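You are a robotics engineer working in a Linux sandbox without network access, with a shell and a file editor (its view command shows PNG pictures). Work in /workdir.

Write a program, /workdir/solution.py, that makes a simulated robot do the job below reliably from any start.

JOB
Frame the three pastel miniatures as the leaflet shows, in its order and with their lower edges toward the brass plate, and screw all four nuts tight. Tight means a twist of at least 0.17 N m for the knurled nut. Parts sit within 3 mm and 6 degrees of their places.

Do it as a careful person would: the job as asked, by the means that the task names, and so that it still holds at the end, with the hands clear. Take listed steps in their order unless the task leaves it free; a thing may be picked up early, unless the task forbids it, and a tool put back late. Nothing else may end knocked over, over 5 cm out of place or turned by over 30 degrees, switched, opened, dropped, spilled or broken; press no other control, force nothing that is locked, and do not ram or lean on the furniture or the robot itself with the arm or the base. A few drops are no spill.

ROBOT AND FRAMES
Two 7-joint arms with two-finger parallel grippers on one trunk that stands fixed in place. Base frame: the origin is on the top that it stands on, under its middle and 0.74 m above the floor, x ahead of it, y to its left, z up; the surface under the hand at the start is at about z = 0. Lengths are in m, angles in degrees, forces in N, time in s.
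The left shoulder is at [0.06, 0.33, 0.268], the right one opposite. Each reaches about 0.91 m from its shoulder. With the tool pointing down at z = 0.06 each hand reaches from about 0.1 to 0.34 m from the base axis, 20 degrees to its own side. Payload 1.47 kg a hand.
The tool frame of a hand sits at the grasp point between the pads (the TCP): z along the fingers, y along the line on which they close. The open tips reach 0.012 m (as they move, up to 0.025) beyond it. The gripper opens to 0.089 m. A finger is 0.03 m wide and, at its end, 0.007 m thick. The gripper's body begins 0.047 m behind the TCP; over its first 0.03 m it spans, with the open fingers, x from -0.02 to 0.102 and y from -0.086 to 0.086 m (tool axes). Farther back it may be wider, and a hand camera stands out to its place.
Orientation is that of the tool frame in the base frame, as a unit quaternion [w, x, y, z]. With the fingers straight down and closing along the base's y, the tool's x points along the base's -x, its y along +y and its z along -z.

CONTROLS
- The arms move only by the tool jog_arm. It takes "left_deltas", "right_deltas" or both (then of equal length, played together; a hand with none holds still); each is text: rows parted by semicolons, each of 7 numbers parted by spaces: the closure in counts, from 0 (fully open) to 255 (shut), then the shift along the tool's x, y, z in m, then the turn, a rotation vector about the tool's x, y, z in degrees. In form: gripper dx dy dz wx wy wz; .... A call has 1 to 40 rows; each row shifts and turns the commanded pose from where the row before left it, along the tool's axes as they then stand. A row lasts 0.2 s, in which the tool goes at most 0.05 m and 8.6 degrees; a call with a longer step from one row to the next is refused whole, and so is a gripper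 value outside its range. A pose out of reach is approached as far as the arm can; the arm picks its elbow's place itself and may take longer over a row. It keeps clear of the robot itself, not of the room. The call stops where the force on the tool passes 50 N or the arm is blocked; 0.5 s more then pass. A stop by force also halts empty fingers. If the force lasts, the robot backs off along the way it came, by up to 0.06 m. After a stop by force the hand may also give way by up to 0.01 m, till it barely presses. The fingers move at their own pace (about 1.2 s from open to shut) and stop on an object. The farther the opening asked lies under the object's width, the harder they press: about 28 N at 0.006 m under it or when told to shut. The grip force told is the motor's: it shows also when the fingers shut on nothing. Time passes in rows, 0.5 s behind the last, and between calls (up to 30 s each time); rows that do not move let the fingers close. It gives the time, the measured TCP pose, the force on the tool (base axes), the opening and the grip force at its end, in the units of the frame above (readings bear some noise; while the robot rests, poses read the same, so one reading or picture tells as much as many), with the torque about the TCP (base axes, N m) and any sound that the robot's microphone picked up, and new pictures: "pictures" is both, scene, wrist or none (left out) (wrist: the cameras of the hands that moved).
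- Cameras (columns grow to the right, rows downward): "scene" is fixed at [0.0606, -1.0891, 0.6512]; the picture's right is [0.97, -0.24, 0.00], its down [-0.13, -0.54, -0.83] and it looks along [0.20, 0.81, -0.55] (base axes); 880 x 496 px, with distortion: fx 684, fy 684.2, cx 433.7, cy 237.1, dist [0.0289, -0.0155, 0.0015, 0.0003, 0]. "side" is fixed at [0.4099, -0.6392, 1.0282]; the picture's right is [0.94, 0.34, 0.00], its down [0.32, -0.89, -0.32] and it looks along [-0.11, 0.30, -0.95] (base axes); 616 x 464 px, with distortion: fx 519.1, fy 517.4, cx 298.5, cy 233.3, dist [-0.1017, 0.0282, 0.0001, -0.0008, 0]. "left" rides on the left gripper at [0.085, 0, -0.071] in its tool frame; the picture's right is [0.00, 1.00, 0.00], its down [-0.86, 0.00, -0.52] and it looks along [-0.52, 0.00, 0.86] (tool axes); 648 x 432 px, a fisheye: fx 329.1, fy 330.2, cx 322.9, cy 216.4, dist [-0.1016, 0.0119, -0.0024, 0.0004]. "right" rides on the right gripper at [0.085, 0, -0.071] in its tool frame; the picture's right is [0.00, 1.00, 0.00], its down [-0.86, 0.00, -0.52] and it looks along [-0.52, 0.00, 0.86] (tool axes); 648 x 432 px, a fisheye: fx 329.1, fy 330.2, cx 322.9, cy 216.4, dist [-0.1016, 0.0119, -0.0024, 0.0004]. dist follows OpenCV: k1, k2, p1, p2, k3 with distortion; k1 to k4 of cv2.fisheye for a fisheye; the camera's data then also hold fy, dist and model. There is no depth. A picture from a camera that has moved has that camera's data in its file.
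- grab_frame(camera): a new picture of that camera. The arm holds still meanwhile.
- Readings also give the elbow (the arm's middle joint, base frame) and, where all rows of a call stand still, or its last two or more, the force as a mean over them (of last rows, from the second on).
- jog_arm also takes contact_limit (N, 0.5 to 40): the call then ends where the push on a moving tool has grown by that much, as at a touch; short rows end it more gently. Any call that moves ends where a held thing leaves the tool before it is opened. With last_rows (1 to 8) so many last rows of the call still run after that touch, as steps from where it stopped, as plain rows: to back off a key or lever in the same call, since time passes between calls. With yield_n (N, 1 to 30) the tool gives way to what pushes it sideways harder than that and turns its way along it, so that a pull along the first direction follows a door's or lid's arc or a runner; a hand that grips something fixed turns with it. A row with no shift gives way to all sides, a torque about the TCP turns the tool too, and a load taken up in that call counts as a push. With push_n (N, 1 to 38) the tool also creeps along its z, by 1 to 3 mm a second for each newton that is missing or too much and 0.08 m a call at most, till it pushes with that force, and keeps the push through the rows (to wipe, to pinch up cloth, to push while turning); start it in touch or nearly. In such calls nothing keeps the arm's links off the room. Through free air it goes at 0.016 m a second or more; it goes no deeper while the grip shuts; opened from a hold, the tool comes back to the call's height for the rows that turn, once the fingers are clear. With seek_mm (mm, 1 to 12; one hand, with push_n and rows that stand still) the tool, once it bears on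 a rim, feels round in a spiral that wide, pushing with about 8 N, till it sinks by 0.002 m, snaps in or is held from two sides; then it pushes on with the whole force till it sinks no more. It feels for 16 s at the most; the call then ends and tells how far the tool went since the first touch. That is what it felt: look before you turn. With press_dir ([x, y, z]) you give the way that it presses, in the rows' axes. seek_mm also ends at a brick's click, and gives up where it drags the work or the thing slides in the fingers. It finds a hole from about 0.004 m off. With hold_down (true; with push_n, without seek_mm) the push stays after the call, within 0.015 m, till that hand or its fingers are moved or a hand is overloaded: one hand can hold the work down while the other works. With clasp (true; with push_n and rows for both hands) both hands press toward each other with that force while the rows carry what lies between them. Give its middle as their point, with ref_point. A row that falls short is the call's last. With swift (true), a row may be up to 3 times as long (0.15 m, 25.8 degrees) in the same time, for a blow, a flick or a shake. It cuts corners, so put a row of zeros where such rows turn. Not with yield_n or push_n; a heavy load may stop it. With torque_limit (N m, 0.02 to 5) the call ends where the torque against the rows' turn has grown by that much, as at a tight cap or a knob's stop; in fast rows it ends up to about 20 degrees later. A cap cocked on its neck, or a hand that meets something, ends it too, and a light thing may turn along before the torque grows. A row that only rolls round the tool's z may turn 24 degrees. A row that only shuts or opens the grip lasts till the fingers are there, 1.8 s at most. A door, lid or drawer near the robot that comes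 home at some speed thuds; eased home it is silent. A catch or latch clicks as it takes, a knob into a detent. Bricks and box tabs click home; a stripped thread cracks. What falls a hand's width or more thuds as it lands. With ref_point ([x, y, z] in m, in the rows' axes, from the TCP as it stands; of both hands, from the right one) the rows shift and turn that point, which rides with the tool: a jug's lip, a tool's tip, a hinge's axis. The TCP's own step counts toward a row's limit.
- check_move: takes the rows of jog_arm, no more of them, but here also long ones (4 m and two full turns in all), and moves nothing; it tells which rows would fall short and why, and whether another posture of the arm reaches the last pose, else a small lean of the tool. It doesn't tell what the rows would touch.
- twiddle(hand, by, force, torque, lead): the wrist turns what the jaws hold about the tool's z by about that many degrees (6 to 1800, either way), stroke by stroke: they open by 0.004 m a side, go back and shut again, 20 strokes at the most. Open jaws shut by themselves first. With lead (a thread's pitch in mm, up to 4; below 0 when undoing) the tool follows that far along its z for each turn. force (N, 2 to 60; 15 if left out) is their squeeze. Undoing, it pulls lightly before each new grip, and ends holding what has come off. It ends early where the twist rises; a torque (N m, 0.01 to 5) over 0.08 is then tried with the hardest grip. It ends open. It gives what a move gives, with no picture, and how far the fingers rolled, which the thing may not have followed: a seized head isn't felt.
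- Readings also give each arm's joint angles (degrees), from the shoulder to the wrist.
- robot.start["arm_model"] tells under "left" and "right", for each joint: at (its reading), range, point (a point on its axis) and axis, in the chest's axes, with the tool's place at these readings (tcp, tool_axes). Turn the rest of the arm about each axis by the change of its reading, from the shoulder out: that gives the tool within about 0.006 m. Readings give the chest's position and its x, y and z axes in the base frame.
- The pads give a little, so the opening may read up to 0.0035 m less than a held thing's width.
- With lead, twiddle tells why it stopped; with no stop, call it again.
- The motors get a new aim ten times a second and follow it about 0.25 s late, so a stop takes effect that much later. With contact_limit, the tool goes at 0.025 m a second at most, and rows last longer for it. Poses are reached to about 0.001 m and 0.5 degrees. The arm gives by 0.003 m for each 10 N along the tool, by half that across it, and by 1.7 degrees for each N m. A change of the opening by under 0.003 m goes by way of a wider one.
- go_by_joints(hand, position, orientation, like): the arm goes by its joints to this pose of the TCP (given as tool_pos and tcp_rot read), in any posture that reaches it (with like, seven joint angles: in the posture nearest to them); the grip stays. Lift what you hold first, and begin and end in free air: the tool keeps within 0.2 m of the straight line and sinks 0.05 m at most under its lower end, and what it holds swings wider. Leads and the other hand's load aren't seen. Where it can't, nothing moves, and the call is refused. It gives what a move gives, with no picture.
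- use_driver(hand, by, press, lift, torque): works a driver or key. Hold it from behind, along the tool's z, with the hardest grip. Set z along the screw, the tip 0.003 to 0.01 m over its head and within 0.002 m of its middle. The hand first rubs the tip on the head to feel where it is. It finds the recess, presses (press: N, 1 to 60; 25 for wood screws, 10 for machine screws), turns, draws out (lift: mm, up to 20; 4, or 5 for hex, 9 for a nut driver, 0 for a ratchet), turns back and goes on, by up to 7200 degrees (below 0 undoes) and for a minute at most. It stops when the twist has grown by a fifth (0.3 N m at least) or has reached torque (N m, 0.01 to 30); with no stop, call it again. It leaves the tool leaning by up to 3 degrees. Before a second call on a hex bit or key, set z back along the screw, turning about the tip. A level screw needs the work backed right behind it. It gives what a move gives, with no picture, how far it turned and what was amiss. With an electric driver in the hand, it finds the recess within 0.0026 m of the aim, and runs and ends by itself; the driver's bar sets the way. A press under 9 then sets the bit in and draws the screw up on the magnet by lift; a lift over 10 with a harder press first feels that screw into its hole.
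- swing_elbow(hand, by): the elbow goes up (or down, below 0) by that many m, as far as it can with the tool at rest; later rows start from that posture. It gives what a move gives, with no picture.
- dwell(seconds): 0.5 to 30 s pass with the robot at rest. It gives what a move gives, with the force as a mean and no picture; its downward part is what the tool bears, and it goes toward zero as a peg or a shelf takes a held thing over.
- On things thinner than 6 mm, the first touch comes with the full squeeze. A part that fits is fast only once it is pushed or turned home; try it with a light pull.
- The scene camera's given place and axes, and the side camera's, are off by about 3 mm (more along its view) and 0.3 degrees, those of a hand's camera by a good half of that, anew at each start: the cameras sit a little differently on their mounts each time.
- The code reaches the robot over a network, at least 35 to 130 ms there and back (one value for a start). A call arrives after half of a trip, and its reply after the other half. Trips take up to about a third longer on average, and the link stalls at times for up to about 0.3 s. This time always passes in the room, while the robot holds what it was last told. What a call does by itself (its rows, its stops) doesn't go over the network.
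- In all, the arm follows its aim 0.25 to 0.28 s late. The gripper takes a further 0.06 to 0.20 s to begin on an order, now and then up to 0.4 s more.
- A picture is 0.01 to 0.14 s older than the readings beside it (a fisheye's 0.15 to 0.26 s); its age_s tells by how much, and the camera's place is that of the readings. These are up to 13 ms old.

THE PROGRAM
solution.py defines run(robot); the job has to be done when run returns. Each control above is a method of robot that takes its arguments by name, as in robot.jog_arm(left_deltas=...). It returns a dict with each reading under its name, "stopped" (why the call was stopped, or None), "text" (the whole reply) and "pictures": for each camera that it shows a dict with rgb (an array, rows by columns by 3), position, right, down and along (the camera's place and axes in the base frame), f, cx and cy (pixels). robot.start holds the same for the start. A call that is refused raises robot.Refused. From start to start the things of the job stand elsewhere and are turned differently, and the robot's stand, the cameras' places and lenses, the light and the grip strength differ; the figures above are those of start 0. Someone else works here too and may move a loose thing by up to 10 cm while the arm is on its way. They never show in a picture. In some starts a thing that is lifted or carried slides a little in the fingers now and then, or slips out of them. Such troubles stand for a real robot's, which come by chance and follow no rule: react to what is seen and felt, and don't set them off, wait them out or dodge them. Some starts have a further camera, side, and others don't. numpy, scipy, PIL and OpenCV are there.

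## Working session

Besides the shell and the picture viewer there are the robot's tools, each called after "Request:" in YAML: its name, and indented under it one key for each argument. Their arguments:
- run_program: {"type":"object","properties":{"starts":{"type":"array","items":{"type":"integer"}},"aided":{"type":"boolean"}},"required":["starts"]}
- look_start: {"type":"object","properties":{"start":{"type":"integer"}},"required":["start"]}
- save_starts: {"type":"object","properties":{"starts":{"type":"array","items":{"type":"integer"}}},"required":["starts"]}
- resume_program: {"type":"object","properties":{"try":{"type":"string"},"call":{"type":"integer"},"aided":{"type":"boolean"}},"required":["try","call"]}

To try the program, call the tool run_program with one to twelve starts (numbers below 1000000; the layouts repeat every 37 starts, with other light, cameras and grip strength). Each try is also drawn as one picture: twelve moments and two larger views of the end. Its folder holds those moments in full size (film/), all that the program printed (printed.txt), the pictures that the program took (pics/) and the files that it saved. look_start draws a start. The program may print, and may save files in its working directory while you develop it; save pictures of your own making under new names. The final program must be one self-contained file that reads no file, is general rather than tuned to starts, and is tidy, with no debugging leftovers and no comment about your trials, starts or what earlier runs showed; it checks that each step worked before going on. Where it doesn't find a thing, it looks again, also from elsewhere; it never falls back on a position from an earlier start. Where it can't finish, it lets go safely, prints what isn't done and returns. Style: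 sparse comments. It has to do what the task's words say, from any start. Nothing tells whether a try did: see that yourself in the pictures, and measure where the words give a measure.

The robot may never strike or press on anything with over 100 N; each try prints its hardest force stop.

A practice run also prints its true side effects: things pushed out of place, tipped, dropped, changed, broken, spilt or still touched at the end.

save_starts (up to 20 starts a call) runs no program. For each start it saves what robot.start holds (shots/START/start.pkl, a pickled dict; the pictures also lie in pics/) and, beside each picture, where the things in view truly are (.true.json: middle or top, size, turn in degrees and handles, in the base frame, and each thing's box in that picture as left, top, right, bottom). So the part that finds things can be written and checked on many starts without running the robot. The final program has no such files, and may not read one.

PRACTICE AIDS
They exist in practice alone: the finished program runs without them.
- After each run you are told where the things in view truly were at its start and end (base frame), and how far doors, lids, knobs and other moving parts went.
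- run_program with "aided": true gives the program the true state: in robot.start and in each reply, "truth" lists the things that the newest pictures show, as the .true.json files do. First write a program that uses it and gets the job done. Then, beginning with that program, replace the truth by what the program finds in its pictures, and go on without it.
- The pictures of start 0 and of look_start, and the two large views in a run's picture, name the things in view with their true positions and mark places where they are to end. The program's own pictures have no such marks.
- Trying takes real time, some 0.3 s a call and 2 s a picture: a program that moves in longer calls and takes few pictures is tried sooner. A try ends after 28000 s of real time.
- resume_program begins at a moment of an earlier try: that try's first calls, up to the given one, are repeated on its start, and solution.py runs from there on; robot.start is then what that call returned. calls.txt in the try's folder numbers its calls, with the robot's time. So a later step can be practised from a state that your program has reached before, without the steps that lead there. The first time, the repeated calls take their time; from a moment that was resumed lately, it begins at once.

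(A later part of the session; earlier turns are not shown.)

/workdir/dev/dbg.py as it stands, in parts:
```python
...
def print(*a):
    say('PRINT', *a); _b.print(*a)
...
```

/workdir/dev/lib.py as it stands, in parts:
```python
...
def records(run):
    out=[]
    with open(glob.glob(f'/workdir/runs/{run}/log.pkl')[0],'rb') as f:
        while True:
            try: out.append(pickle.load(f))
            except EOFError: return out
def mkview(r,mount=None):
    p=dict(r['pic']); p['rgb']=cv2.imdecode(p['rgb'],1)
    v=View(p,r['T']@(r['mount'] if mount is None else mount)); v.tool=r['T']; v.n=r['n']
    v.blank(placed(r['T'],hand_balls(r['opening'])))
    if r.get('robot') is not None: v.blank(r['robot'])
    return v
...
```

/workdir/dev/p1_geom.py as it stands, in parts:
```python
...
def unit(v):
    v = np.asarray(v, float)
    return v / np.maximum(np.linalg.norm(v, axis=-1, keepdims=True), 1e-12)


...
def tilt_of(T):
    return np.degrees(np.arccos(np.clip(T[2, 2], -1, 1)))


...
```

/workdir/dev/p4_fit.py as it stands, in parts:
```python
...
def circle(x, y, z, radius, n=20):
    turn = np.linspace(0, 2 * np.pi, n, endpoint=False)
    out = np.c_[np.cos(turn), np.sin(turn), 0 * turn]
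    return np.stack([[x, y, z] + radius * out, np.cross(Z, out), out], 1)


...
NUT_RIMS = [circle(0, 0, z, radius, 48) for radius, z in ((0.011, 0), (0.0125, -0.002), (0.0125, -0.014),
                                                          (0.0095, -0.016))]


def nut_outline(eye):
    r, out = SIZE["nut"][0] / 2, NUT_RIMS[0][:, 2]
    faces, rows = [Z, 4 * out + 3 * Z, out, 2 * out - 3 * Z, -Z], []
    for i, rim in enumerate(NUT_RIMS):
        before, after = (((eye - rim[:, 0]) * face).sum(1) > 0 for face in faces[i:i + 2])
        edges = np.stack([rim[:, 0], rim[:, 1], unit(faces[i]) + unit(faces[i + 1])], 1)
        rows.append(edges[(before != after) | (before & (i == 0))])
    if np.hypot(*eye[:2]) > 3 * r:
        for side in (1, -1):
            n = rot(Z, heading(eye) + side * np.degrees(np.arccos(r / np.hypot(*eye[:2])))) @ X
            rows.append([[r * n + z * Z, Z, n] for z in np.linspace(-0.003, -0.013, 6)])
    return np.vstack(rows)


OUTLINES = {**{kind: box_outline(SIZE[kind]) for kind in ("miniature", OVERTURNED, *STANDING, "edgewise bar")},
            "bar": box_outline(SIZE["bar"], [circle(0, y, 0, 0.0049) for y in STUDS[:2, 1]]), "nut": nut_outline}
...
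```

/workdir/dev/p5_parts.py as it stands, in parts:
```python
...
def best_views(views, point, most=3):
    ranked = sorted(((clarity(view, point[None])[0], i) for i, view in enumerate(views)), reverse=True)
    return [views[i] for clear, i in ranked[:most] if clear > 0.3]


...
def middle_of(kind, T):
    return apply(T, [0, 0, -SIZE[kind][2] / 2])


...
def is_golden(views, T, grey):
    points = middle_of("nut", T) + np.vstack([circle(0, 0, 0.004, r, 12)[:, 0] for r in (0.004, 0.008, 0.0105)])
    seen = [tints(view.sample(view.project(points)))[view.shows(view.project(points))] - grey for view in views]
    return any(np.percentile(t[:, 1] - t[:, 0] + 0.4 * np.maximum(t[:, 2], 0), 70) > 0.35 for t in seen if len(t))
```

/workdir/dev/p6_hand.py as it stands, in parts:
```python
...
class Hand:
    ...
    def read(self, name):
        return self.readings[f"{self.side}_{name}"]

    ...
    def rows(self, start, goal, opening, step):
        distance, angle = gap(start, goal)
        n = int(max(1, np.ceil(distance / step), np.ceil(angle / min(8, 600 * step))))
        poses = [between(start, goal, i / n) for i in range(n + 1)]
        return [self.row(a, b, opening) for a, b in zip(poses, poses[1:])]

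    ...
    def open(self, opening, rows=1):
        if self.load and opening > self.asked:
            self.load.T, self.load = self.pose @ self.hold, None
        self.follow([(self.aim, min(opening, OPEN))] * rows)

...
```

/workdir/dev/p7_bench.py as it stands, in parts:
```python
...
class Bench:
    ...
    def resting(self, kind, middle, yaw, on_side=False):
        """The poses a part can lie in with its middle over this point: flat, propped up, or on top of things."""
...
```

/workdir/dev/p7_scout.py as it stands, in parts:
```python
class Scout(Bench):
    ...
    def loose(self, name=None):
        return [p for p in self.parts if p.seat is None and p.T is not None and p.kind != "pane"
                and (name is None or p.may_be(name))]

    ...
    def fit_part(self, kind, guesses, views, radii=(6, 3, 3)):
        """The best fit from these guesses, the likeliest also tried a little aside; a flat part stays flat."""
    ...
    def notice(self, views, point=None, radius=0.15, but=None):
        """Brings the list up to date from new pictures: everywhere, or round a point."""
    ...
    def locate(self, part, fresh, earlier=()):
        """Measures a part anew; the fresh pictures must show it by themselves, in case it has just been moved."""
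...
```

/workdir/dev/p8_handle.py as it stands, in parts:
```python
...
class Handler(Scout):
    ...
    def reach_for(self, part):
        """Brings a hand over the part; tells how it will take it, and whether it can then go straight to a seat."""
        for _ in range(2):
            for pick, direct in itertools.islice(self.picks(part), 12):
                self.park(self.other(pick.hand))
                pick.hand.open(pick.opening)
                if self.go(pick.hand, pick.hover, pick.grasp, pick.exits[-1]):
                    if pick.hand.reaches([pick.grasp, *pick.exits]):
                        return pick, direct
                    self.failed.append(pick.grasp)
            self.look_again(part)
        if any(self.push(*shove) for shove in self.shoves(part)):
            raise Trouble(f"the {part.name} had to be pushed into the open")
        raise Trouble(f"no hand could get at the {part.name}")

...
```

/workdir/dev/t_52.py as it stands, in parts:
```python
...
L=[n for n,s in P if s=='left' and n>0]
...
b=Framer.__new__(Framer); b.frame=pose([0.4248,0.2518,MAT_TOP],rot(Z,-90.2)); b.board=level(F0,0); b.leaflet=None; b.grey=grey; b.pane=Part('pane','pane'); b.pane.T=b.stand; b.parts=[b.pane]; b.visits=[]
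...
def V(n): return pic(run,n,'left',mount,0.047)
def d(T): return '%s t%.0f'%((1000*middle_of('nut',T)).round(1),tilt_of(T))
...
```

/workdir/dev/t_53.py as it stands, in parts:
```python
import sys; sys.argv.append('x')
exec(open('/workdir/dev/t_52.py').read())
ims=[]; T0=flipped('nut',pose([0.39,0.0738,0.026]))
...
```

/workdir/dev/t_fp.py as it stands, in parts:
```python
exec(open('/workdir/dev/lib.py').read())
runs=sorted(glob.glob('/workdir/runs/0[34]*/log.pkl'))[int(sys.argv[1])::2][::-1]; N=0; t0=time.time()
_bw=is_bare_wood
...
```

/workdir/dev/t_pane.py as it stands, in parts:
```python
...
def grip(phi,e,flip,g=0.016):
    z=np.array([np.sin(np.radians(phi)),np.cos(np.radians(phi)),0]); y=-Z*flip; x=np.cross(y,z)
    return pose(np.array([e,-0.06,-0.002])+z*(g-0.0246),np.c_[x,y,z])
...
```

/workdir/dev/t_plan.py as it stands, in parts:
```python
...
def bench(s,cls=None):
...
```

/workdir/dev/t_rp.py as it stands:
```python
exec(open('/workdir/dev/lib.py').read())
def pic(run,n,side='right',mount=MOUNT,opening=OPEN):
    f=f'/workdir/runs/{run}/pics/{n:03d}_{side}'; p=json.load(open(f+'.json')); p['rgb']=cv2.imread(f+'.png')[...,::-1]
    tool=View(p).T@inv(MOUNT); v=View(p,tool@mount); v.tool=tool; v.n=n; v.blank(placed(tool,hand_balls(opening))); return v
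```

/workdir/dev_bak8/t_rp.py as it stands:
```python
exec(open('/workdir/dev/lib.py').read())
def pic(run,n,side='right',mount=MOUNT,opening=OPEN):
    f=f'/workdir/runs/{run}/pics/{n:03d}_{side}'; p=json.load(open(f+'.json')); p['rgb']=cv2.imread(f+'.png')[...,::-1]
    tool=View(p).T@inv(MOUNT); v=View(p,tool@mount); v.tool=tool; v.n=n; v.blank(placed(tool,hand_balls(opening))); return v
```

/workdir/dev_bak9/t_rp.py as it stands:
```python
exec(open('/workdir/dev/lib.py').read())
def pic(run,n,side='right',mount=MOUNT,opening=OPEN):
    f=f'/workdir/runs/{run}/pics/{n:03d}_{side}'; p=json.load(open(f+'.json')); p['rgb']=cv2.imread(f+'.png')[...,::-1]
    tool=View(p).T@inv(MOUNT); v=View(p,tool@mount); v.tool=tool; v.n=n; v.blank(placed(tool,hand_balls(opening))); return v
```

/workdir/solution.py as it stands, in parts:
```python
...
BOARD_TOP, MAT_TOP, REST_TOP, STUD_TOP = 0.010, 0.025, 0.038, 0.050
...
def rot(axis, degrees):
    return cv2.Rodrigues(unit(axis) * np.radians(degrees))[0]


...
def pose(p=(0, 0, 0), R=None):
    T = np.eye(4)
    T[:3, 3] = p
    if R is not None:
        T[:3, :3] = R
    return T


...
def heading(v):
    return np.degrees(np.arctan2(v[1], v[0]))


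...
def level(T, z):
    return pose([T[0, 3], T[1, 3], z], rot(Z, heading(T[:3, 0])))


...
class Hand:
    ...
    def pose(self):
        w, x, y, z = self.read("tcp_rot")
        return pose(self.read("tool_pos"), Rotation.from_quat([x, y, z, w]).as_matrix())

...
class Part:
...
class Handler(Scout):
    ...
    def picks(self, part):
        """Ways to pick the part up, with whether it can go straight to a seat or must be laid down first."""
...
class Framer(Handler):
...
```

View /workdir/v/a.png

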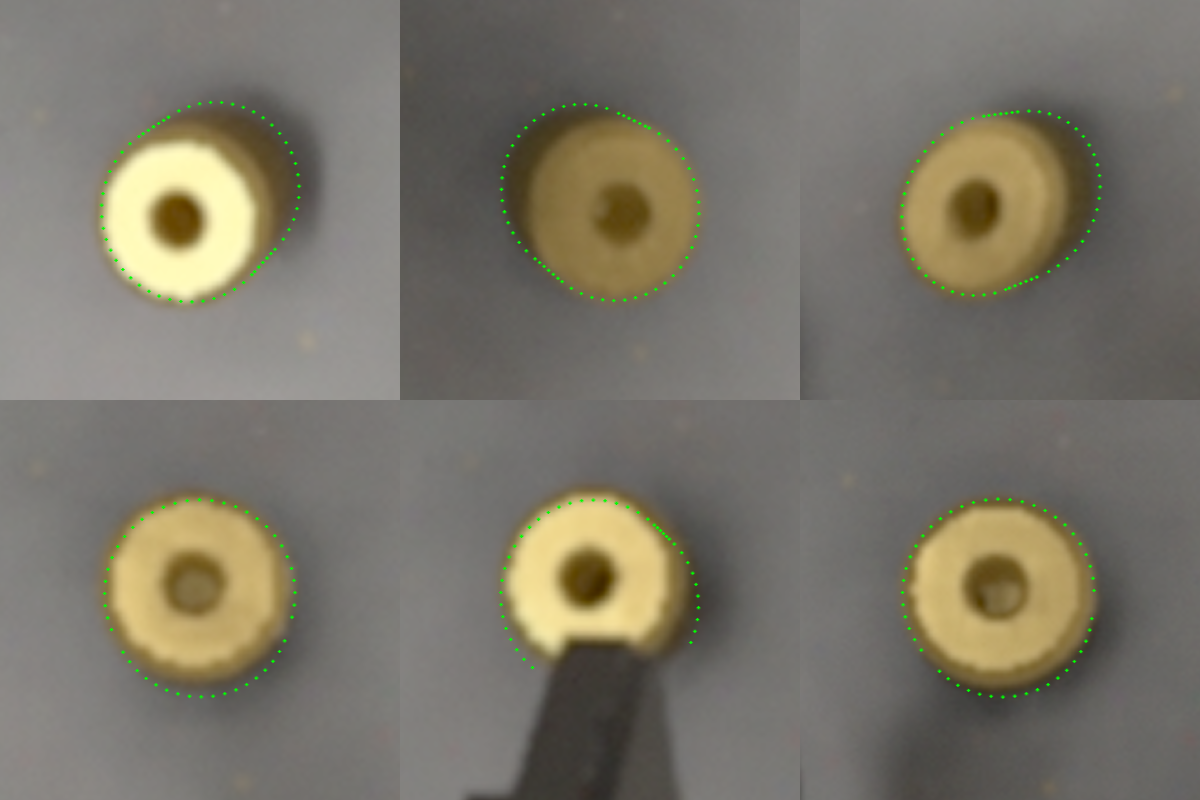

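```bash
cd /workdir && nproc; cat > dev/t_54.py <<'EOF'
import os; os.environ['OMP_NUM_THREADS']=os.environ['OPENBLAS_NUM_THREADS']='1'
import sys; sys.argv.append('x')
exec(open('/workdir/dev/t_52.py').read())
import multiprocessing as mp; cv2.setNumThreads(1)
def variant(rim,hole,cone):
    extra=np.vstack([circle(0,0,-0.016,rim,48),circle(0,0,-0.016,hole,24)])
    return lambda eye: np.vstack([nut_outline(eye),extra]) if unit(eye)[2]<-cone else nut_outline(eye)
VAR=[nut_outline,variant(0.0105,0.0039,0.7),variant(0.0105,0.0039,0.3),variant(0.0109,0.0039,0.7)]
def trial(bb,p,steps):
    out=[]; T0=p.T
    for o in VAR:
        OUTLINES['nut']=o; p.T=T0; s=''
        for fr,ea in steps:
            su=bb.fit_part('nut',[p.T],fr,(10,5,3))[1]
            try: bb.locate(p,fr,ea); s+='%.2f '%su
            except Trouble: s+='%.2fX'%su
        out.append('%s %s t%3.0f'%(s,(1000*(p.middle-middle_of('nut',T0))).round(0).astype(int),tilt_of(p.T)))
    return ' | '.join(out)
def live(last):
    OUTLINES['nut']=nut_outline
    i=L.index(last); b.parts=[b.pane]; early=[V(n) for n in L[i-4:i-1]]; fresh=[V(n) for n in L[i-1:i+1]]
    pt=np.array([0.39,0.074,0.02]) if last<2340 else np.mean([v.eye for v in early],0)*[1,1,0]+0.02*Z
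    b.notice(early,pt,0.08)
    if not b.loose(): return ['%d none'%last]
    p=min(b.loose(),key=lambda p:np.linalg.norm(p.middle-pt))
    return ['%d %s '%(last,d(p.T))+trial(b,p,((fresh,early),([V(L[i+1])],fresh+early))[:1+(L[i+1]-last==4)])]
def logged(f):
    R=records(f.split('/')[-2]); out=[]
    for i,r in enumerate(R[:-2]):
        if i>3 and all(x['tag'].startswith('look<take') for x in R[i:i+2]) and 'look_again' in R[i-1]['tag'] and r.get('grey') is not None:
            bb=bench(r); bb.visits=[]; c=[p for p in bb.loose() if p.kind=='nut' and tilt_of(p.T)>60 and np.linalg.norm(p.middle-r['T'][:3,3])<0.12]
            if c and len(out)<3:
                early=[mkview(x) for x in R[i-3:i] if 'look_again' in x['tag']]; fresh=[mkview(x) for x in R[i:i+2]]
                steps=((fresh,early),([mkview(R[i+2])],fresh+early))[:1+R[i+2]['tag'].startswith('look<take')]
                out.append('%s %d t%3.0f '%(f.split('/')[-2],i,tilt_of(c[0].T))+trial(bb,c[0],steps))
    return out
def job(a):
    try: return live(a) if isinstance(a,int) else logged(a)
    except Exception as e: return ['%s err %r'%(a,e)]
with mp.Pool() as pool:
    for o in pool.imap_unordered(job,[687,719,1000,1196,2332,2378,2410,2441,2628,2821]+sorted(glob.glob('/workdir/runs/0[34]*/log.pkl'))[::-1]):
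        for l in o: print(l,flush=True)
EOF
timeout 75 python3 dev/t_54.py
```

```text
2
687 [390.1  73.9  18. ] t180 0.40X [0 0 0] t180 | 0.60  [ 0  0 -1] t179 | 0.60  [ 0  0 -1] t179 | 0.63  [ 0  0 -1] t177
719 [389.6  73.7  18. ] t180 0.49X [0 0 0] t180 | 0.64  [0 0 0] t180 | 0.64  [0 0 0] t180 | 0.65  [ 0  0 -1] t178
1000 [389.9  73.9  18. ] t180 0.54X0.42X [0 0 0] t180 | 0.65 0.74  [0 0 0] t178 | 0.65 0.74  [0 0 0] t178 | 0.69 0.72  [ 0  0 -1] t178
1196 [389.8  74.   18. ] t180 0.57 0.44X [0 0 0] t180 | 0.68 0.76  [0 0 0] t178 | 0.68 0.76  [0 0 0] t178 | 0.69 0.72  [ 0  0 -1] t178
2378 none
2410 none
2332 [389.9  73.8  18. ] t180 0.57 0.70  [ 0 -1 -2] t174 | 0.69 0.70  [0 0 0] t179 | 0.69 0.70  [0 0 0] t179 | 0.69 0.68  [ 0  0 -1] t177
2628 none
2441 [368.2   7.2  22.1] t88 0.77  [0 0 1] t 89 | 0.77  [0 0 1] t 89 | 0.77  [0 0 1] t 89 | 0.77  [0 0 1] t 89
049_start26 40 t 90 0.27X [0 0 0] t 90 | 0.27X [0 0 0] t 90 | 0.27X [0 0 0] t 90 | 0.27X [0 0 0] t 90
2821 [368.2   7.5  22.2] t93 0.76 0.71  [-1  0  1] t 94 | 0.76 0.71  [-1  0  1] t 94 | 0.76 0.68  [-1  0  1] t 94 | 0.76 0.71  [-1  0  1] t 94
046_start72 32 t 85 0.26X [0 0 0] t 85 | 0.26X [0 0 0] t 85 | 0.26X [0 0 0] t 85 | 0.26X [0 0 0] t 85
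040_start115 78 t178 0.78 0.79  [0 0 1] t180 | 0.94 0.85  [0 0 0] t179 | 0.94 0.85  [0 0 0] t179 | 0.78 0.84  [0 0 0] t179
040_start115 98 t 90 0.85 0.96  [0 0 0] t 91 | 0.85 0.96  [0 0 0] t 91 | 0.85 0.95  [ 0  0 -1] t 91 | 0.85 0.96  [0 0 0] t 91
041_start100 20 t 89 0.77 0.85  [0 0 0] t 90 | 0.77 0.85  [0 0 0] t 90 | 0.77 0.85  [0 0 0] t 90 | 0.77 0.85  [0 0 0] t 90
041_start100 53 t 90 0.79  [0 0 1] t 90 | 0.79  [0 0 1] t 90 | 0.79  [0 0 2] t 89 | 0.79  [0 0 1] t 90
041_start100 61 t 90 0.73 0.90  [0 0 0] t 91 | 0.73 0.90  [0 0 0] t 91 | 0.73 0.88  [0 0 1] t 91 | 0.73 0.90  [0 0 0] t 91
030_start64 80 t 92 0.98 0.90  [0 0 0] t 91 | 0.98 0.90  [0 0 0] t 91 | 0.98 0.81  [0 0 0] t 91 | 0.98 0.90  [0 0 0] t 91
030_start48 60 t 89 0.85 0.92  [1 0 0] t 86 | 0.85 0.92  [1 0 0] t 86 | 0.85 0.81  [0 0 0] t 90 | 0.85 0.92  [1 0 0] t 86
```

```bash
cd /workdir && python3 - <<'EOF'
def sub(f,a,b):
    s=open(f).read(); assert s.count(a)==1,(f,a,s.count(a)); open(f,'w').write(s.replace(a,b))
sub('dev/p4_fit.py','''                                                          (0.0095, -0.016))]
''','''                                                          (0.0095, -0.016))]
NUT_UNDERSIDE = [circle(0, 0, -0.016, 0.0105, 48), circle(0, 0, -0.016, 0.0039, 24)]
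''')
sub('dev/p4_fit.py','''            rows.append([[r * n + z * Z, Z, n] for z in np.linspace(-0.003, -0.013, 6)])
    return np.vstack(rows)
''','''            rows.append([[r * n + z * Z, Z, n] for z in np.linspace(-0.003, -0.013, 6)])
    if unit(eye)[2] < -0.7:
        rows += NUT_UNDERSIDE
    return np.vstack(rows)
''')
EOF
cat > dev/t_55.py <<'EOF'
import sys; sys.argv.append('x')
exec(open('/workdir/dev/t_52.py').read())
for last in (687,1000,1740,2378,2410,2441,2628,2821):
    i=L.index(last); b.parts=[b.pane]; early=[V(n) for n in L[i-4:i-1]]
    pt=np.array([0.39,0.074,0.02]) if last<2340 else np.array([0.368,0.007,0.022])
    b.notice(early,pt,0.08); print(last,L[i-4:i+2],[(d(p.T),round(float(p.support),2)) for p in b.loose()])
    if last>2340:
        bv=best_views(early,pt); T,s=b.fit_part('nut',b.resting('nut',pt,0),bv)
        T2,s2=b.fit_part('nut',[T for turn in range(0,180,15) for T in b.resting('nut',pt,turn,on_side=True)],bv); print('    flat %.2f side %.2f'%(s,s2),d(T2),is_golden(bv,T2,b.grey))
    if b.loose():
        p=b.loose()[0]; fresh=[V(n) for n in L[i-1:i+1]]
        try: b.locate(p,fresh,early); print('    located',d(p.T))
        except Trouble as e: print('   ',e)
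EOF
timeout 50 python3 dev/t_55.py
```

```text
687 [673, 676, 679, 684, 687, 692] [('[390.1  73.9  18. ] t180', 0.68)]
    located [389.9  73.7  17.3] t179
1000 [986, 989, 992, 997, 1000, 1004] [('[389.9  73.9  18. ] t180', 0.68)]
    located [389.8  73.7  17.8] t179
1740 [1725, 1729, 1732, 1737, 1740, 1745] [('[389.7  73.6  18. ] t180', 0.71)]
    located [389.7  73.6  17.9] t180
2378 [2364, 2367, 2370, 2375, 2378, 2383] [('[368.1   7.1  22.5] t88', 0.7)]
    flat 0.36 side 0.69 [367.8   7.2  23. ] t88 True
    located [368.2   7.5  22.7] t89
2410 [2395, 2398, 2401, 2406, 2410, 2415] [('[368.2   7.2  22.1] t88', 0.69)]
    flat 0.40 side 0.66 [368.    7.3  22.6] t88 True
    located [368.3   7.3  22.9] t88
2441 [2427, 2430, 2433, 2438, 2441, 2446] [('[368.2   7.1  22.2] t89', 0.73)]
    flat 0.35 side 0.74 [367.9   7.2  22.7] t88 True
    located [368.2   7.4  22.8] t89
2628 [2614, 2617, 2620, 2625, 2628, 2632] []
    flat 0.34 side 0.80 [367.8   7.3  23.1] t87 True
2821 [2807, 2810, 2813, 2818, 2821, 2825] []
    flat 0.36 side 0.79 [367.7   7.2  23.5] t86 True
```

```bash
cd /workdir && cat dev/p[0-9]_*.py > solution.py && python3 dev/lint.py | tail -2; python3 -m py_compile solution.py && cp solution.py dev/final_v3.py; diff dev/final_v2.py solution.py
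```

```text
undefined set()
long [] lines 2440
460a461
> NUT_UNDERSIDE = [circle(0, 0, -0.016, 0.0105, 48), circle(0, 0, -0.016, 0.0039, 24)]
473a475,476
>     if unit(eye)[2] < -0.7:
>         rows += NUT_UNDERSIDE
```

Request:
run_program:
  starts: [449555,639411,298387,395696,354388,290177]

```text
start 449555: the program ran to its end; ended at 1211 s after 437 calls; force stops 0; side effects: none; picture: runs/052_start449555/film.png
truly, at the start (base frame, m): sunset miniature middle [0.311, -0.324, 0.011], turned -17.0 degrees; birch miniature middle [0.342, -0.183, 0.016], turned 126.0 degrees; moonlight miniature middle [0.456, -0.36, 0.016], turned 7.0 degrees; spacer bar middle [0.805, -0.407, 0.017], turned -42.0 degrees; spacer bar middle [0.735, -0.401, 0.017], turned -64.0 degrees; acrylic pane middle [0.317, -0.072, 0.04], turned 45.0 degrees; knurled nut middle [0.694, -0.572, 0.018], turned 12.0 degrees; knurled nut middle [0.643, -0.375, 0.018], turned 57.0 degrees; knurled nut middle [0.546, -0.544, 0.008], turned -130.0 degrees; knurled nut middle [0.617, -0.578, 0.018], turned -67.0 degrees; leaflet middle [0.712, -0.088, 0.133], turned -47.0 degrees; frame back middle [0.55, -0.228, 0.03], turned -45.0 degrees; framing work board middle [0.511, -0.267, 0.019], turned -45.0 degrees
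truly, at the end (base frame, m): sunset miniature middle [0.5, -0.171, 0.028], turned -46.0 degrees; birch miniature middle [0.549, -0.223, 0.028], turned -46.0 degrees; moonlight miniature middle [0.6, -0.275, 0.028], turned -46.0 degrees; spacer bar middle [0.629, -0.311, 0.031], turned -46.0 degrees; spacer bar middle [0.463, -0.141, 0.031], turned 134.0 degrees; acrylic pane middle [0.546, -0.226, 0.04], turned -46.0 degrees; knurled nut middle [0.496, -0.109, 0.05], turned -15.0 degrees; knurled nut middle [0.431, -0.172, 0.05], turned 33.0 degrees; knurled nut middle [0.662, -0.28, 0.05], turned -160.0 degrees; knurled nut middle [0.597, -0.343, 0.05], turned -95.0 degrees

start 639411: the program ran to its end; ended at 1546 s after 638 calls; force stops 0; side effects: none; picture: runs/052_start639411/film.png
truly, at the start (base frame, m): sunset miniature middle [0.224, -0.019, 0.016], turned 86.0 degrees; birch miniature middle [0.253, -0.289, 0.016], turned 103.0 degrees; moonlight miniature middle [0.201, -0.384, 0.012], turned -12.0 degrees; spacer bar middle [0.37, -0.443, 0.017], turned -26.0 degrees; spacer bar middle [0.511, -0.518, 0.017], turned 106.0 degrees; acrylic pane middle [0.373, 0.075, 0.04], turned 0.0 degrees; knurled nut middle [0.274, -0.171, 0.018], turned -122.0 degrees; knurled nut middle [0.303, -0.392, 0.018], turned -122.0 degrees; knurled nut middle [0.202, -0.467, 0.008], turned -147.0 degrees; knurled nut middle [0.48, -0.402, 0.018], turned 148.0 degrees; frame back middle [0.428, -0.2, 0.03], turned -90.0 degrees; leaflet middle [0.643, -0.195, 0.133], turned -89.0 degrees; framing work board middle [0.373, -0.2, 0.019], turned -90.0 degrees
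truly, at the end (base frame, m): sunset miniature middle [0.427, -0.129, 0.029], turned -89.0 degrees; birch miniature middle [0.428, -0.203, 0.028], turned -90.0 degrees; moonlight miniature middle [0.428, -0.275, 0.028], turned -90.0 degrees; spacer bar middle [0.423, -0.085, 0.031], turned -90.0 degrees; spacer bar middle [0.424, -0.322, 0.031], turned 90.0 degrees; acrylic pane middle [0.423, -0.202, 0.04], turned -90.0 degrees; knurled nut middle [0.38, -0.322, 0.05], turned -146.0 degrees; knurled nut middle [0.47, -0.322, 0.05], turned -142.0 degrees; knurled nut middle [0.468, -0.084, 0.05], turned -164.0 degrees; knurled nut middle [0.378, -0.084, 0.05], turned 127.0 degrees
Setback: the birch slipped out of the fingers.
Setback: the birch cannot reach its seat.
Setback: the birch cannot reach its seat.
Setback: the moonlight slipped out of the fingers.

start 298387: the program ran to its end; ended at 1391 s after 574 calls; force stops 0; side effects: none; picture: runs/052_start298387/film.png
truly, at the start (base frame, m): sunset miniature middle [0.335, -0.127, 0.016], turned -66.0 degrees; birch miniature middle [0.191, 0.154, 0.011], turned -107.0 degrees; moonlight miniature middle [0.288, 0.15, 0.016], turned -90.0 degrees; spacer bar middle [0.418, -0.032, 0.017], turned 87.0 degrees; spacer bar middle [0.27, -0.003, 0.017], turned 77.0 degrees; acrylic pane middle [0.373, 0.425, 0.04], turned 0.0 degrees; knurled nut middle [0.209, -0.085, 0.008], turned 166.0 degrees; knurled nut middle [0.19, -0.134, 0.008], turned 145.0 degrees; knurled nut middle [0.511, -0.098, 0.018], turned 134.0 degrees; knurled nut middle [0.417, -0.099, 0.018], turned 72.0 degrees; frame back middle [0.428, 0.15, 0.03], turned -90.0 degrees; framing work board middle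 [0.373, 0.15, 0.019], turned -90.0 degrees; leaflet middle [0.644, 0.111, 0.133], turned -90.0 degrees
truly, at the end (base frame, m): sunset miniature middle [0.428, 0.227, 0.028], turned -92.0 degrees; birch miniature middle [0.426, 0.155, 0.028], turned -91.0 degrees; moonlight miniature middle [0.424, 0.083, 0.028], turned -91.0 degrees; spacer bar middle [0.425, 0.274, 0.031], turned -91.0 degrees; spacer bar middle [0.419, 0.037, 0.031], turned -92.0 degrees; acrylic pane middle [0.421, 0.155, 0.04], turned 88.0 degrees; knurled nut middle [0.374, 0.037, 0.05], turned 172.0 degrees; knurled nut middle [0.47, 0.273, 0.05], turned 121.0 degrees; knurled nut middle [0.464, 0.035, 0.05], turned 104.0 degrees; knurled nut middle [0.38, 0.275, 0.05], turned 50.0 degrees
Setback: the birch is not where it was seen.
Setback: the nut is not where it was seen.
Setback: the nut slipped out of the fingers.
Setback: the nut slipped out of the fingers.

start 395696: the program ran to its end; ended at 4107 s after 2357 calls; force stops 0; side effects: none; picture: runs/052_start395696/film.png
truly, at the start (base frame, m): sunset miniature middle [0.28, -0.383, 0.016], turned 8.0 degrees; birch miniature middle [0.297, -0.102, 0.016], turned 126.0 degrees; moonlight miniature middle [0.199, -0.158, 0.011], turned -177.0 degrees; spacer bar middle [0.411, -0.517, 0.017], turned -177.0 degrees; spacer bar middle [0.356, -0.607, 0.017], turned 82.0 degrees; acrylic pane middle [0.373, 0.025, 0.04], turned 0.0 degrees; knurled nut middle [0.197, -0.386, 0.008], turned 112.0 degrees; knurled nut middle [0.433, -0.425, 0.018], turned -33.0 degrees; knurled nut middle [0.489, -0.559, 0.018], turned -169.0 degrees; knurled nut middle [0.211, -0.505, 0.012], turned 112.0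 degrees; frame back middle [0.428, -0.25, 0.03], turned -90.0 degrees; framing work board middle [0.373, -0.25, 0.019], turned -90.0 degrees; leaflet middle [0.644, -0.243, 0.133], turned -92.0 degrees
truly, at the end (base frame, m): sunset miniature middle [0.429, -0.178, 0.028], turned -90.0 degrees; birch miniature middle [0.43, -0.25, 0.028], turned -90.0 degrees; moonlight miniature middle [0.43, -0.322, 0.028], turned -90.0 degrees; spacer bar middle [0.425, -0.131, 0.031], turned 90.0 degrees; spacer bar middle [0.425, -0.369, 0.031], turned -90.0 degrees; acrylic pane middle [0.425, -0.249, 0.04], turned -90.0 degrees; knurled nut middle [0.47, -0.369, 0.05], turned 170.0 degrees; knurled nut middle [0.38, -0.131, 0.05], turned -56.0 degrees; knurled nut middle [0.38, -0.369, 0.05], turned 167.0 degrees; knurled nut middle [0.365, 0.011, 0.023], turned 90.0 degrees
Setback: the nut slipped out of the fingers.
Setback: the nut slipped out of the fingers.
Setback: the nut is not where it was seen.
Setback: the nut is not where it was seen.
Setback: the nut is not where it was seen.
Setback: the nut is not where it was seen.
Setback: the nut is not where it was seen.
Setback: the nut is not where it was seen.
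Setback: the nut is not where it was seen.
Setback: the nut is not where it was seen.
Setback: the nut is not where it was seen.
Setback: the nut is not where it was seen.
Setback: the nut is not where it was seen.
Setback: the nut is not where it was seen.
Setback: the nut is not where it was seen.
Setback: the nut is not where it was seen.
Setback: the nut is not where it was seen.
Setback: the nut is not where it was seen.
Setback: the nut is not where it was seen.
Setback: the nut is not where it was seen.
Setback: the nut is not where it was seen.
Setback: the nut is not where it was seen.
Setback: the nut is not where it was seen.
Setback: the nut is not where it was seen.
Stopped: the nut could not be put in. Not done: nut.

start 354388: the program ran to its end; ended at 1414 s after 535 calls; force stops 0; side effects: none; picture: runs/052_start354388/film.png
truly, at the start (base frame, m): sunset miniature middle [0.218, -0.313, 0.015], turned 60.0 degrees; birch miniature middle [0.215, -0.156, 0.014], turned 62.0 degrees; moonlight miniature middle [0.272, -0.433, 0.016], turned -116.0 degrees; spacer bar middle [0.092, -0.536, 0.007], turned -157.0 degrees; spacer bar middle [0.427, -0.461, 0.017], turned 41.0 degrees; acrylic pane middle [0.373, 0.025, 0.04], turned 0.0 degrees; knurled nut middle [0.518, -0.487, 0.018], turned -3.0 degrees; knurled nut middle [0.165, -0.458, 0.008], turned 83.0 degrees; knurled nut middle [0.487, -0.559, 0.018], turned -129.0 degrees; knurled nut middle [0.33, -0.587, 0.018], turned 6.0 degrees; frame back middle [0.428, -0.25, 0.03], turned -90.0 degrees; leaflet middle [0.648, -0.24, 0.133], turned -90.0 degrees; framing work board middle [0.373, -0.25, 0.019], turned -90.0 degrees
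truly, at the end (base frame, m): sunset miniature middle [0.43, -0.178, 0.028], turned -91.0 degrees; birch miniature middle [0.429, -0.251, 0.028], turned -91.0 degrees; moonlight miniature middle [0.428, -0.322, 0.028], turned -91.0 degrees; spacer bar middle [0.423, -0.369, 0.031], turned 89.0 degrees; spacer bar middle [0.427, -0.132, 0.031], turned -91.0 degrees; acrylic pane middle [0.426, -0.25, 0.04], turned -91.0 degrees; knurled nut middle [0.382, -0.131, 0.05], turned -21.0 degrees; knurled nut middle [0.472, -0.133, 0.05], turned 152.0 degrees; knurled nut middle [0.468, -0.371, 0.05], turned -148.0 degrees; knurled nut middle [0.378, -0.369, 0.05], turned -16.0 degrees
Setback: the moonlight is not where it was seen.

start 290177: the program ran to its end; ended at 4611 s after 2058 calls; force stops 0; side effects: none; picture: runs/052_start290177/film.png
truly, at the start (base frame, m): sunset miniature middle [0.501, -0.436, 0.016], turned -152.0 degrees; birch miniature middle [0.327, -0.218, 0.016], turned 20.0 degrees; moonlight miniature middle [0.376, -0.324, 0.016], turned -165.0 degrees; spacer bar middle [0.709, -0.576, 0.017], turned 151.0 degrees; spacer bar middle [0.517, -0.618, 0.007], turned 14.0 degrees; acrylic pane middle [0.317, -0.072, 0.04], turned 45.0 degrees; knurled nut middle [0.74, -0.399, 0.018], turned -171.0 degrees; knurled nut middle [0.424, -0.407, 0.012], turned -102.0 degrees; knurled nut middle [0.59, -0.41, 0.018], turned 135.0 degrees; knurled nut middle [0.453, -0.499, 0.008], turned -10.0 degrees; leaflet middle [0.655, -0.03, 0.133], turned -46.0 degrees; frame back middle [0.55, -0.228, 0.03], turned -45.0 degrees; framing work board middle [0.511, -0.267, 0.019], turned -45.0 degrees
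truly, at the end (base frame, m): sunset miniature middle [0.503, -0.174, 0.028], turned -45.0 degrees; birch miniature middle [0.327, -0.218, 0.016], turned 20.0 degrees; moonlight miniature middle [0.408, -0.594, 0.006], turned 0.0 degrees; spacer bar middle [0.709, -0.576, 0.017], turned 151.0 degrees; spacer bar middle [0.517, -0.618, 0.007], turned 14.0 degrees; acrylic pane middle [0.317, -0.072, 0.04], turned 45.0 degrees; knurled nut middle [0.74, -0.399, 0.018], turned -171.0 degrees; knurled nut middle [0.424, -0.407, 0.012], turned -102.0 degrees; knurled nut middle [0.59, -0.41, 0.018], turned 135.0 degrees; knurled nut middle [0.453, -0.499, 0.008], turned -10.0 degrees; leaflet middle [0.655, -0.03, 0.133], turned -46.0 degrees
Setback: no hand could get at the birch.
Setback: no hand could get at the birch.
Setback: no hand could get at the birch.
Setback: no hand could get at the birch.
Setback: no hand could get at the birch.
Setback: no hand could get at the birch.
Setback: no hand could get at the birch.
Setback: no hand could get at the birch.
Setback: no hand could get at the birch.
Setback: no hand could get at the birch.
Setback: no hand could get at the birch.
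Setback: no hand could get at the birch.
Setback: no hand could get at the birch.
Setback: no hand could get at the birch.
Setback: no hand could get at the birch.
Setback: no hand could get at the birch.
Setback: no hand could get at the birch.
Setback: no hand could get at the birch.
Setback: no hand could get at the birch.
Setback: no hand could get at the birch.
Setback: no hand could get at the birch.
Setback: no hand could get at the birch.
Setback: no hand could get at the birch.
Stopped: the birch could not be put in. Not done: birch, moonlight, bar, bar, pane, nut, nut, nut, nut.
```

```bash
cd /workdir && cat > /tmp/q.py <<'EOF'
import sys,pickle,time,glob
exec(open(sys.argv[1]).read())
f=(glob.glob('/workdir/shots/23/start.pkl')+['/workdir/shots/0/start.pkl'])[0]
class Rb: start=pickle.load(open(f,'rb'))
b=Framer(Rb); b.frame=pose([0.55,-0.228,MAT_TOP],rot(Z,-45)); b.board=level(b.frame,0); b.pane.T=b.stand
p=Part('miniature','birch',pose([0.327,-0.218,0.021],rot(Z,20))); b.parts.append(p)
t=time.time(); print(sys.argv[1],f,flush=True)
for k,d in itertools.islice(b.picks(p),12): print(sys.argv[1][-5:],k.hand.side,d,k.grip.pitch,round(k.grip.cost,2),round(heading(k.grasp[:3,0])),flush=True)
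print(sys.argv[1][-5:],'done %.0fs'%(time.time()-t))
EOF
(timeout 25 python3 /tmp/q.py dev/final_v1.py > /tmp/a1 2>&1 & timeout 25 python3 /tmp/q.py dev/final_v3.py > /tmp/a3 2>&1; wait); paste /tmp/a1 /tmp/a3; awk '{print $4}' runs/052_start290177/calls.txt | sort | uniq -c; cmp solution.py dev/final_v3.py && echo same
```

```text
dev/final_v1.py /workdir/shots/23/start.pkl	dev/final_v3.py /workdir/shots/23/start.pkl
v1.py right True 0 0.48 110	v3.py right True 0 0.48 110
v1.py right True 0 0.48 -70	v3.py right True 0 0.48 -70
v1.py right True 0 0.78 110	v3.py right True 0 0.78 110
v1.py right True 0 0.78 -70	v3.py right True 0 0.78 -70
v1.py right True 0 1.38 110	v3.py right True 0 1.38 110
v1.py right True 0 1.38 110	v3.py right True 0 1.38 110
v1.py right True 0 1.38 -70	v3.py right True 0 1.38 -70
v1.py right True 0 1.38 -70	v3.py right True 0 1.38 -70
v1.py right True 0 1.68 110	v3.py right True 0 1.68 110
v1.py right True 0 1.68 110	v3.py right True 0 1.68 110
v1.py right True 0 1.68 -70	v3.py right True 0 1.68 -70
v1.py right True 0 1.68 -70	v3.py right True 0 1.68 -70
v1.py done 0s	v3.py done 0s
      2 check_move
    648 dwell
    782 go_by_joints
    597 grab_frame
     29 jog_arm
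same
```

View /workdir/runs/052_start290177/film.png

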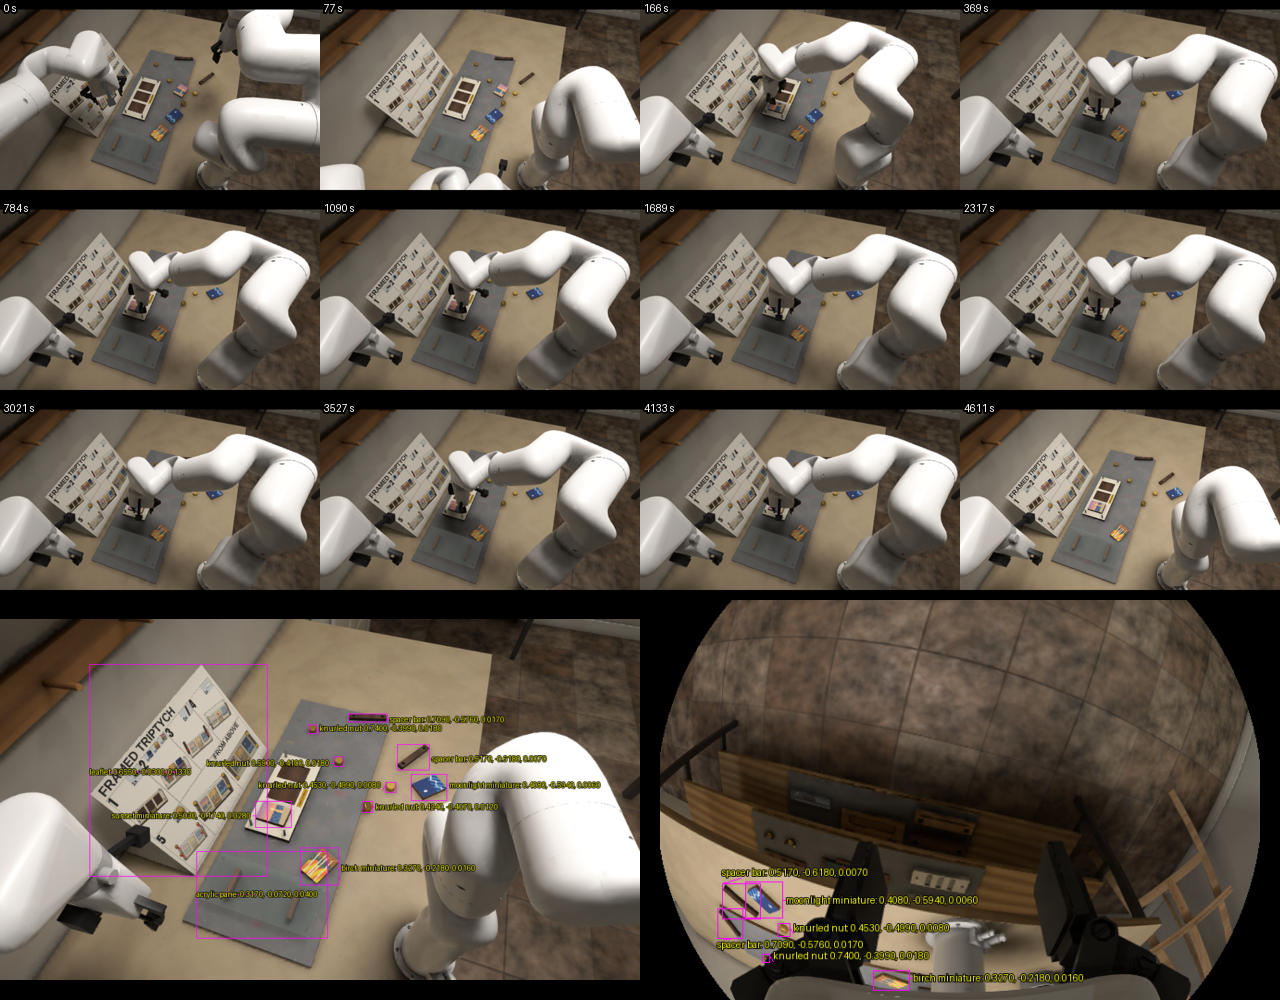

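View /workdir/runs/052_start395696/film.png

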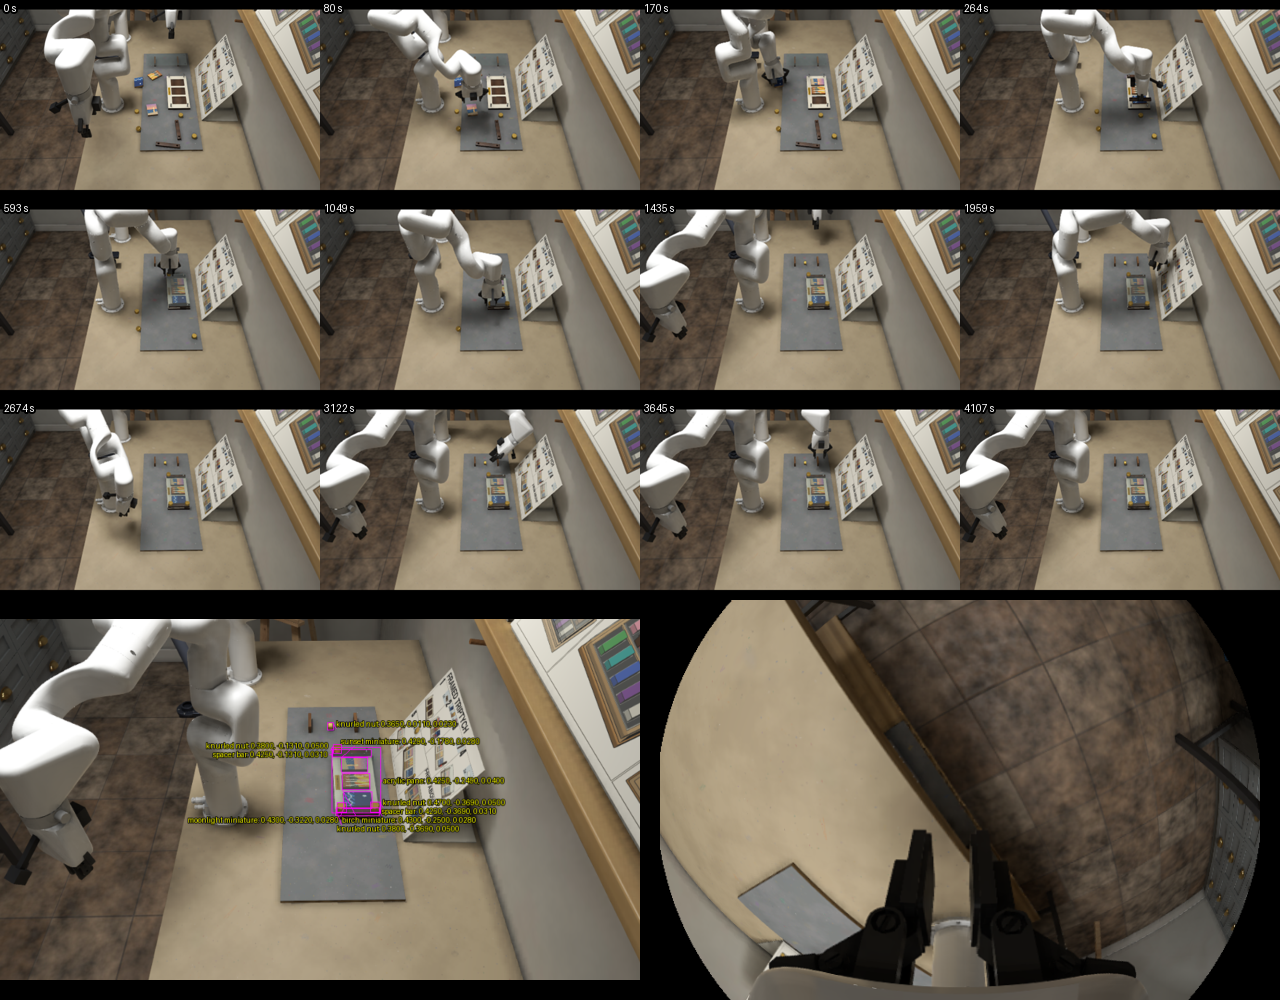

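```bash
cd /workdir && cmp solution.py dev/final_v3.py && cmp solution.py runs/052_start449555/solution.py && python3 -m py_compile solution.py && echo "solution.py is the version last run"
```

```text
solution.py is the version last run
```

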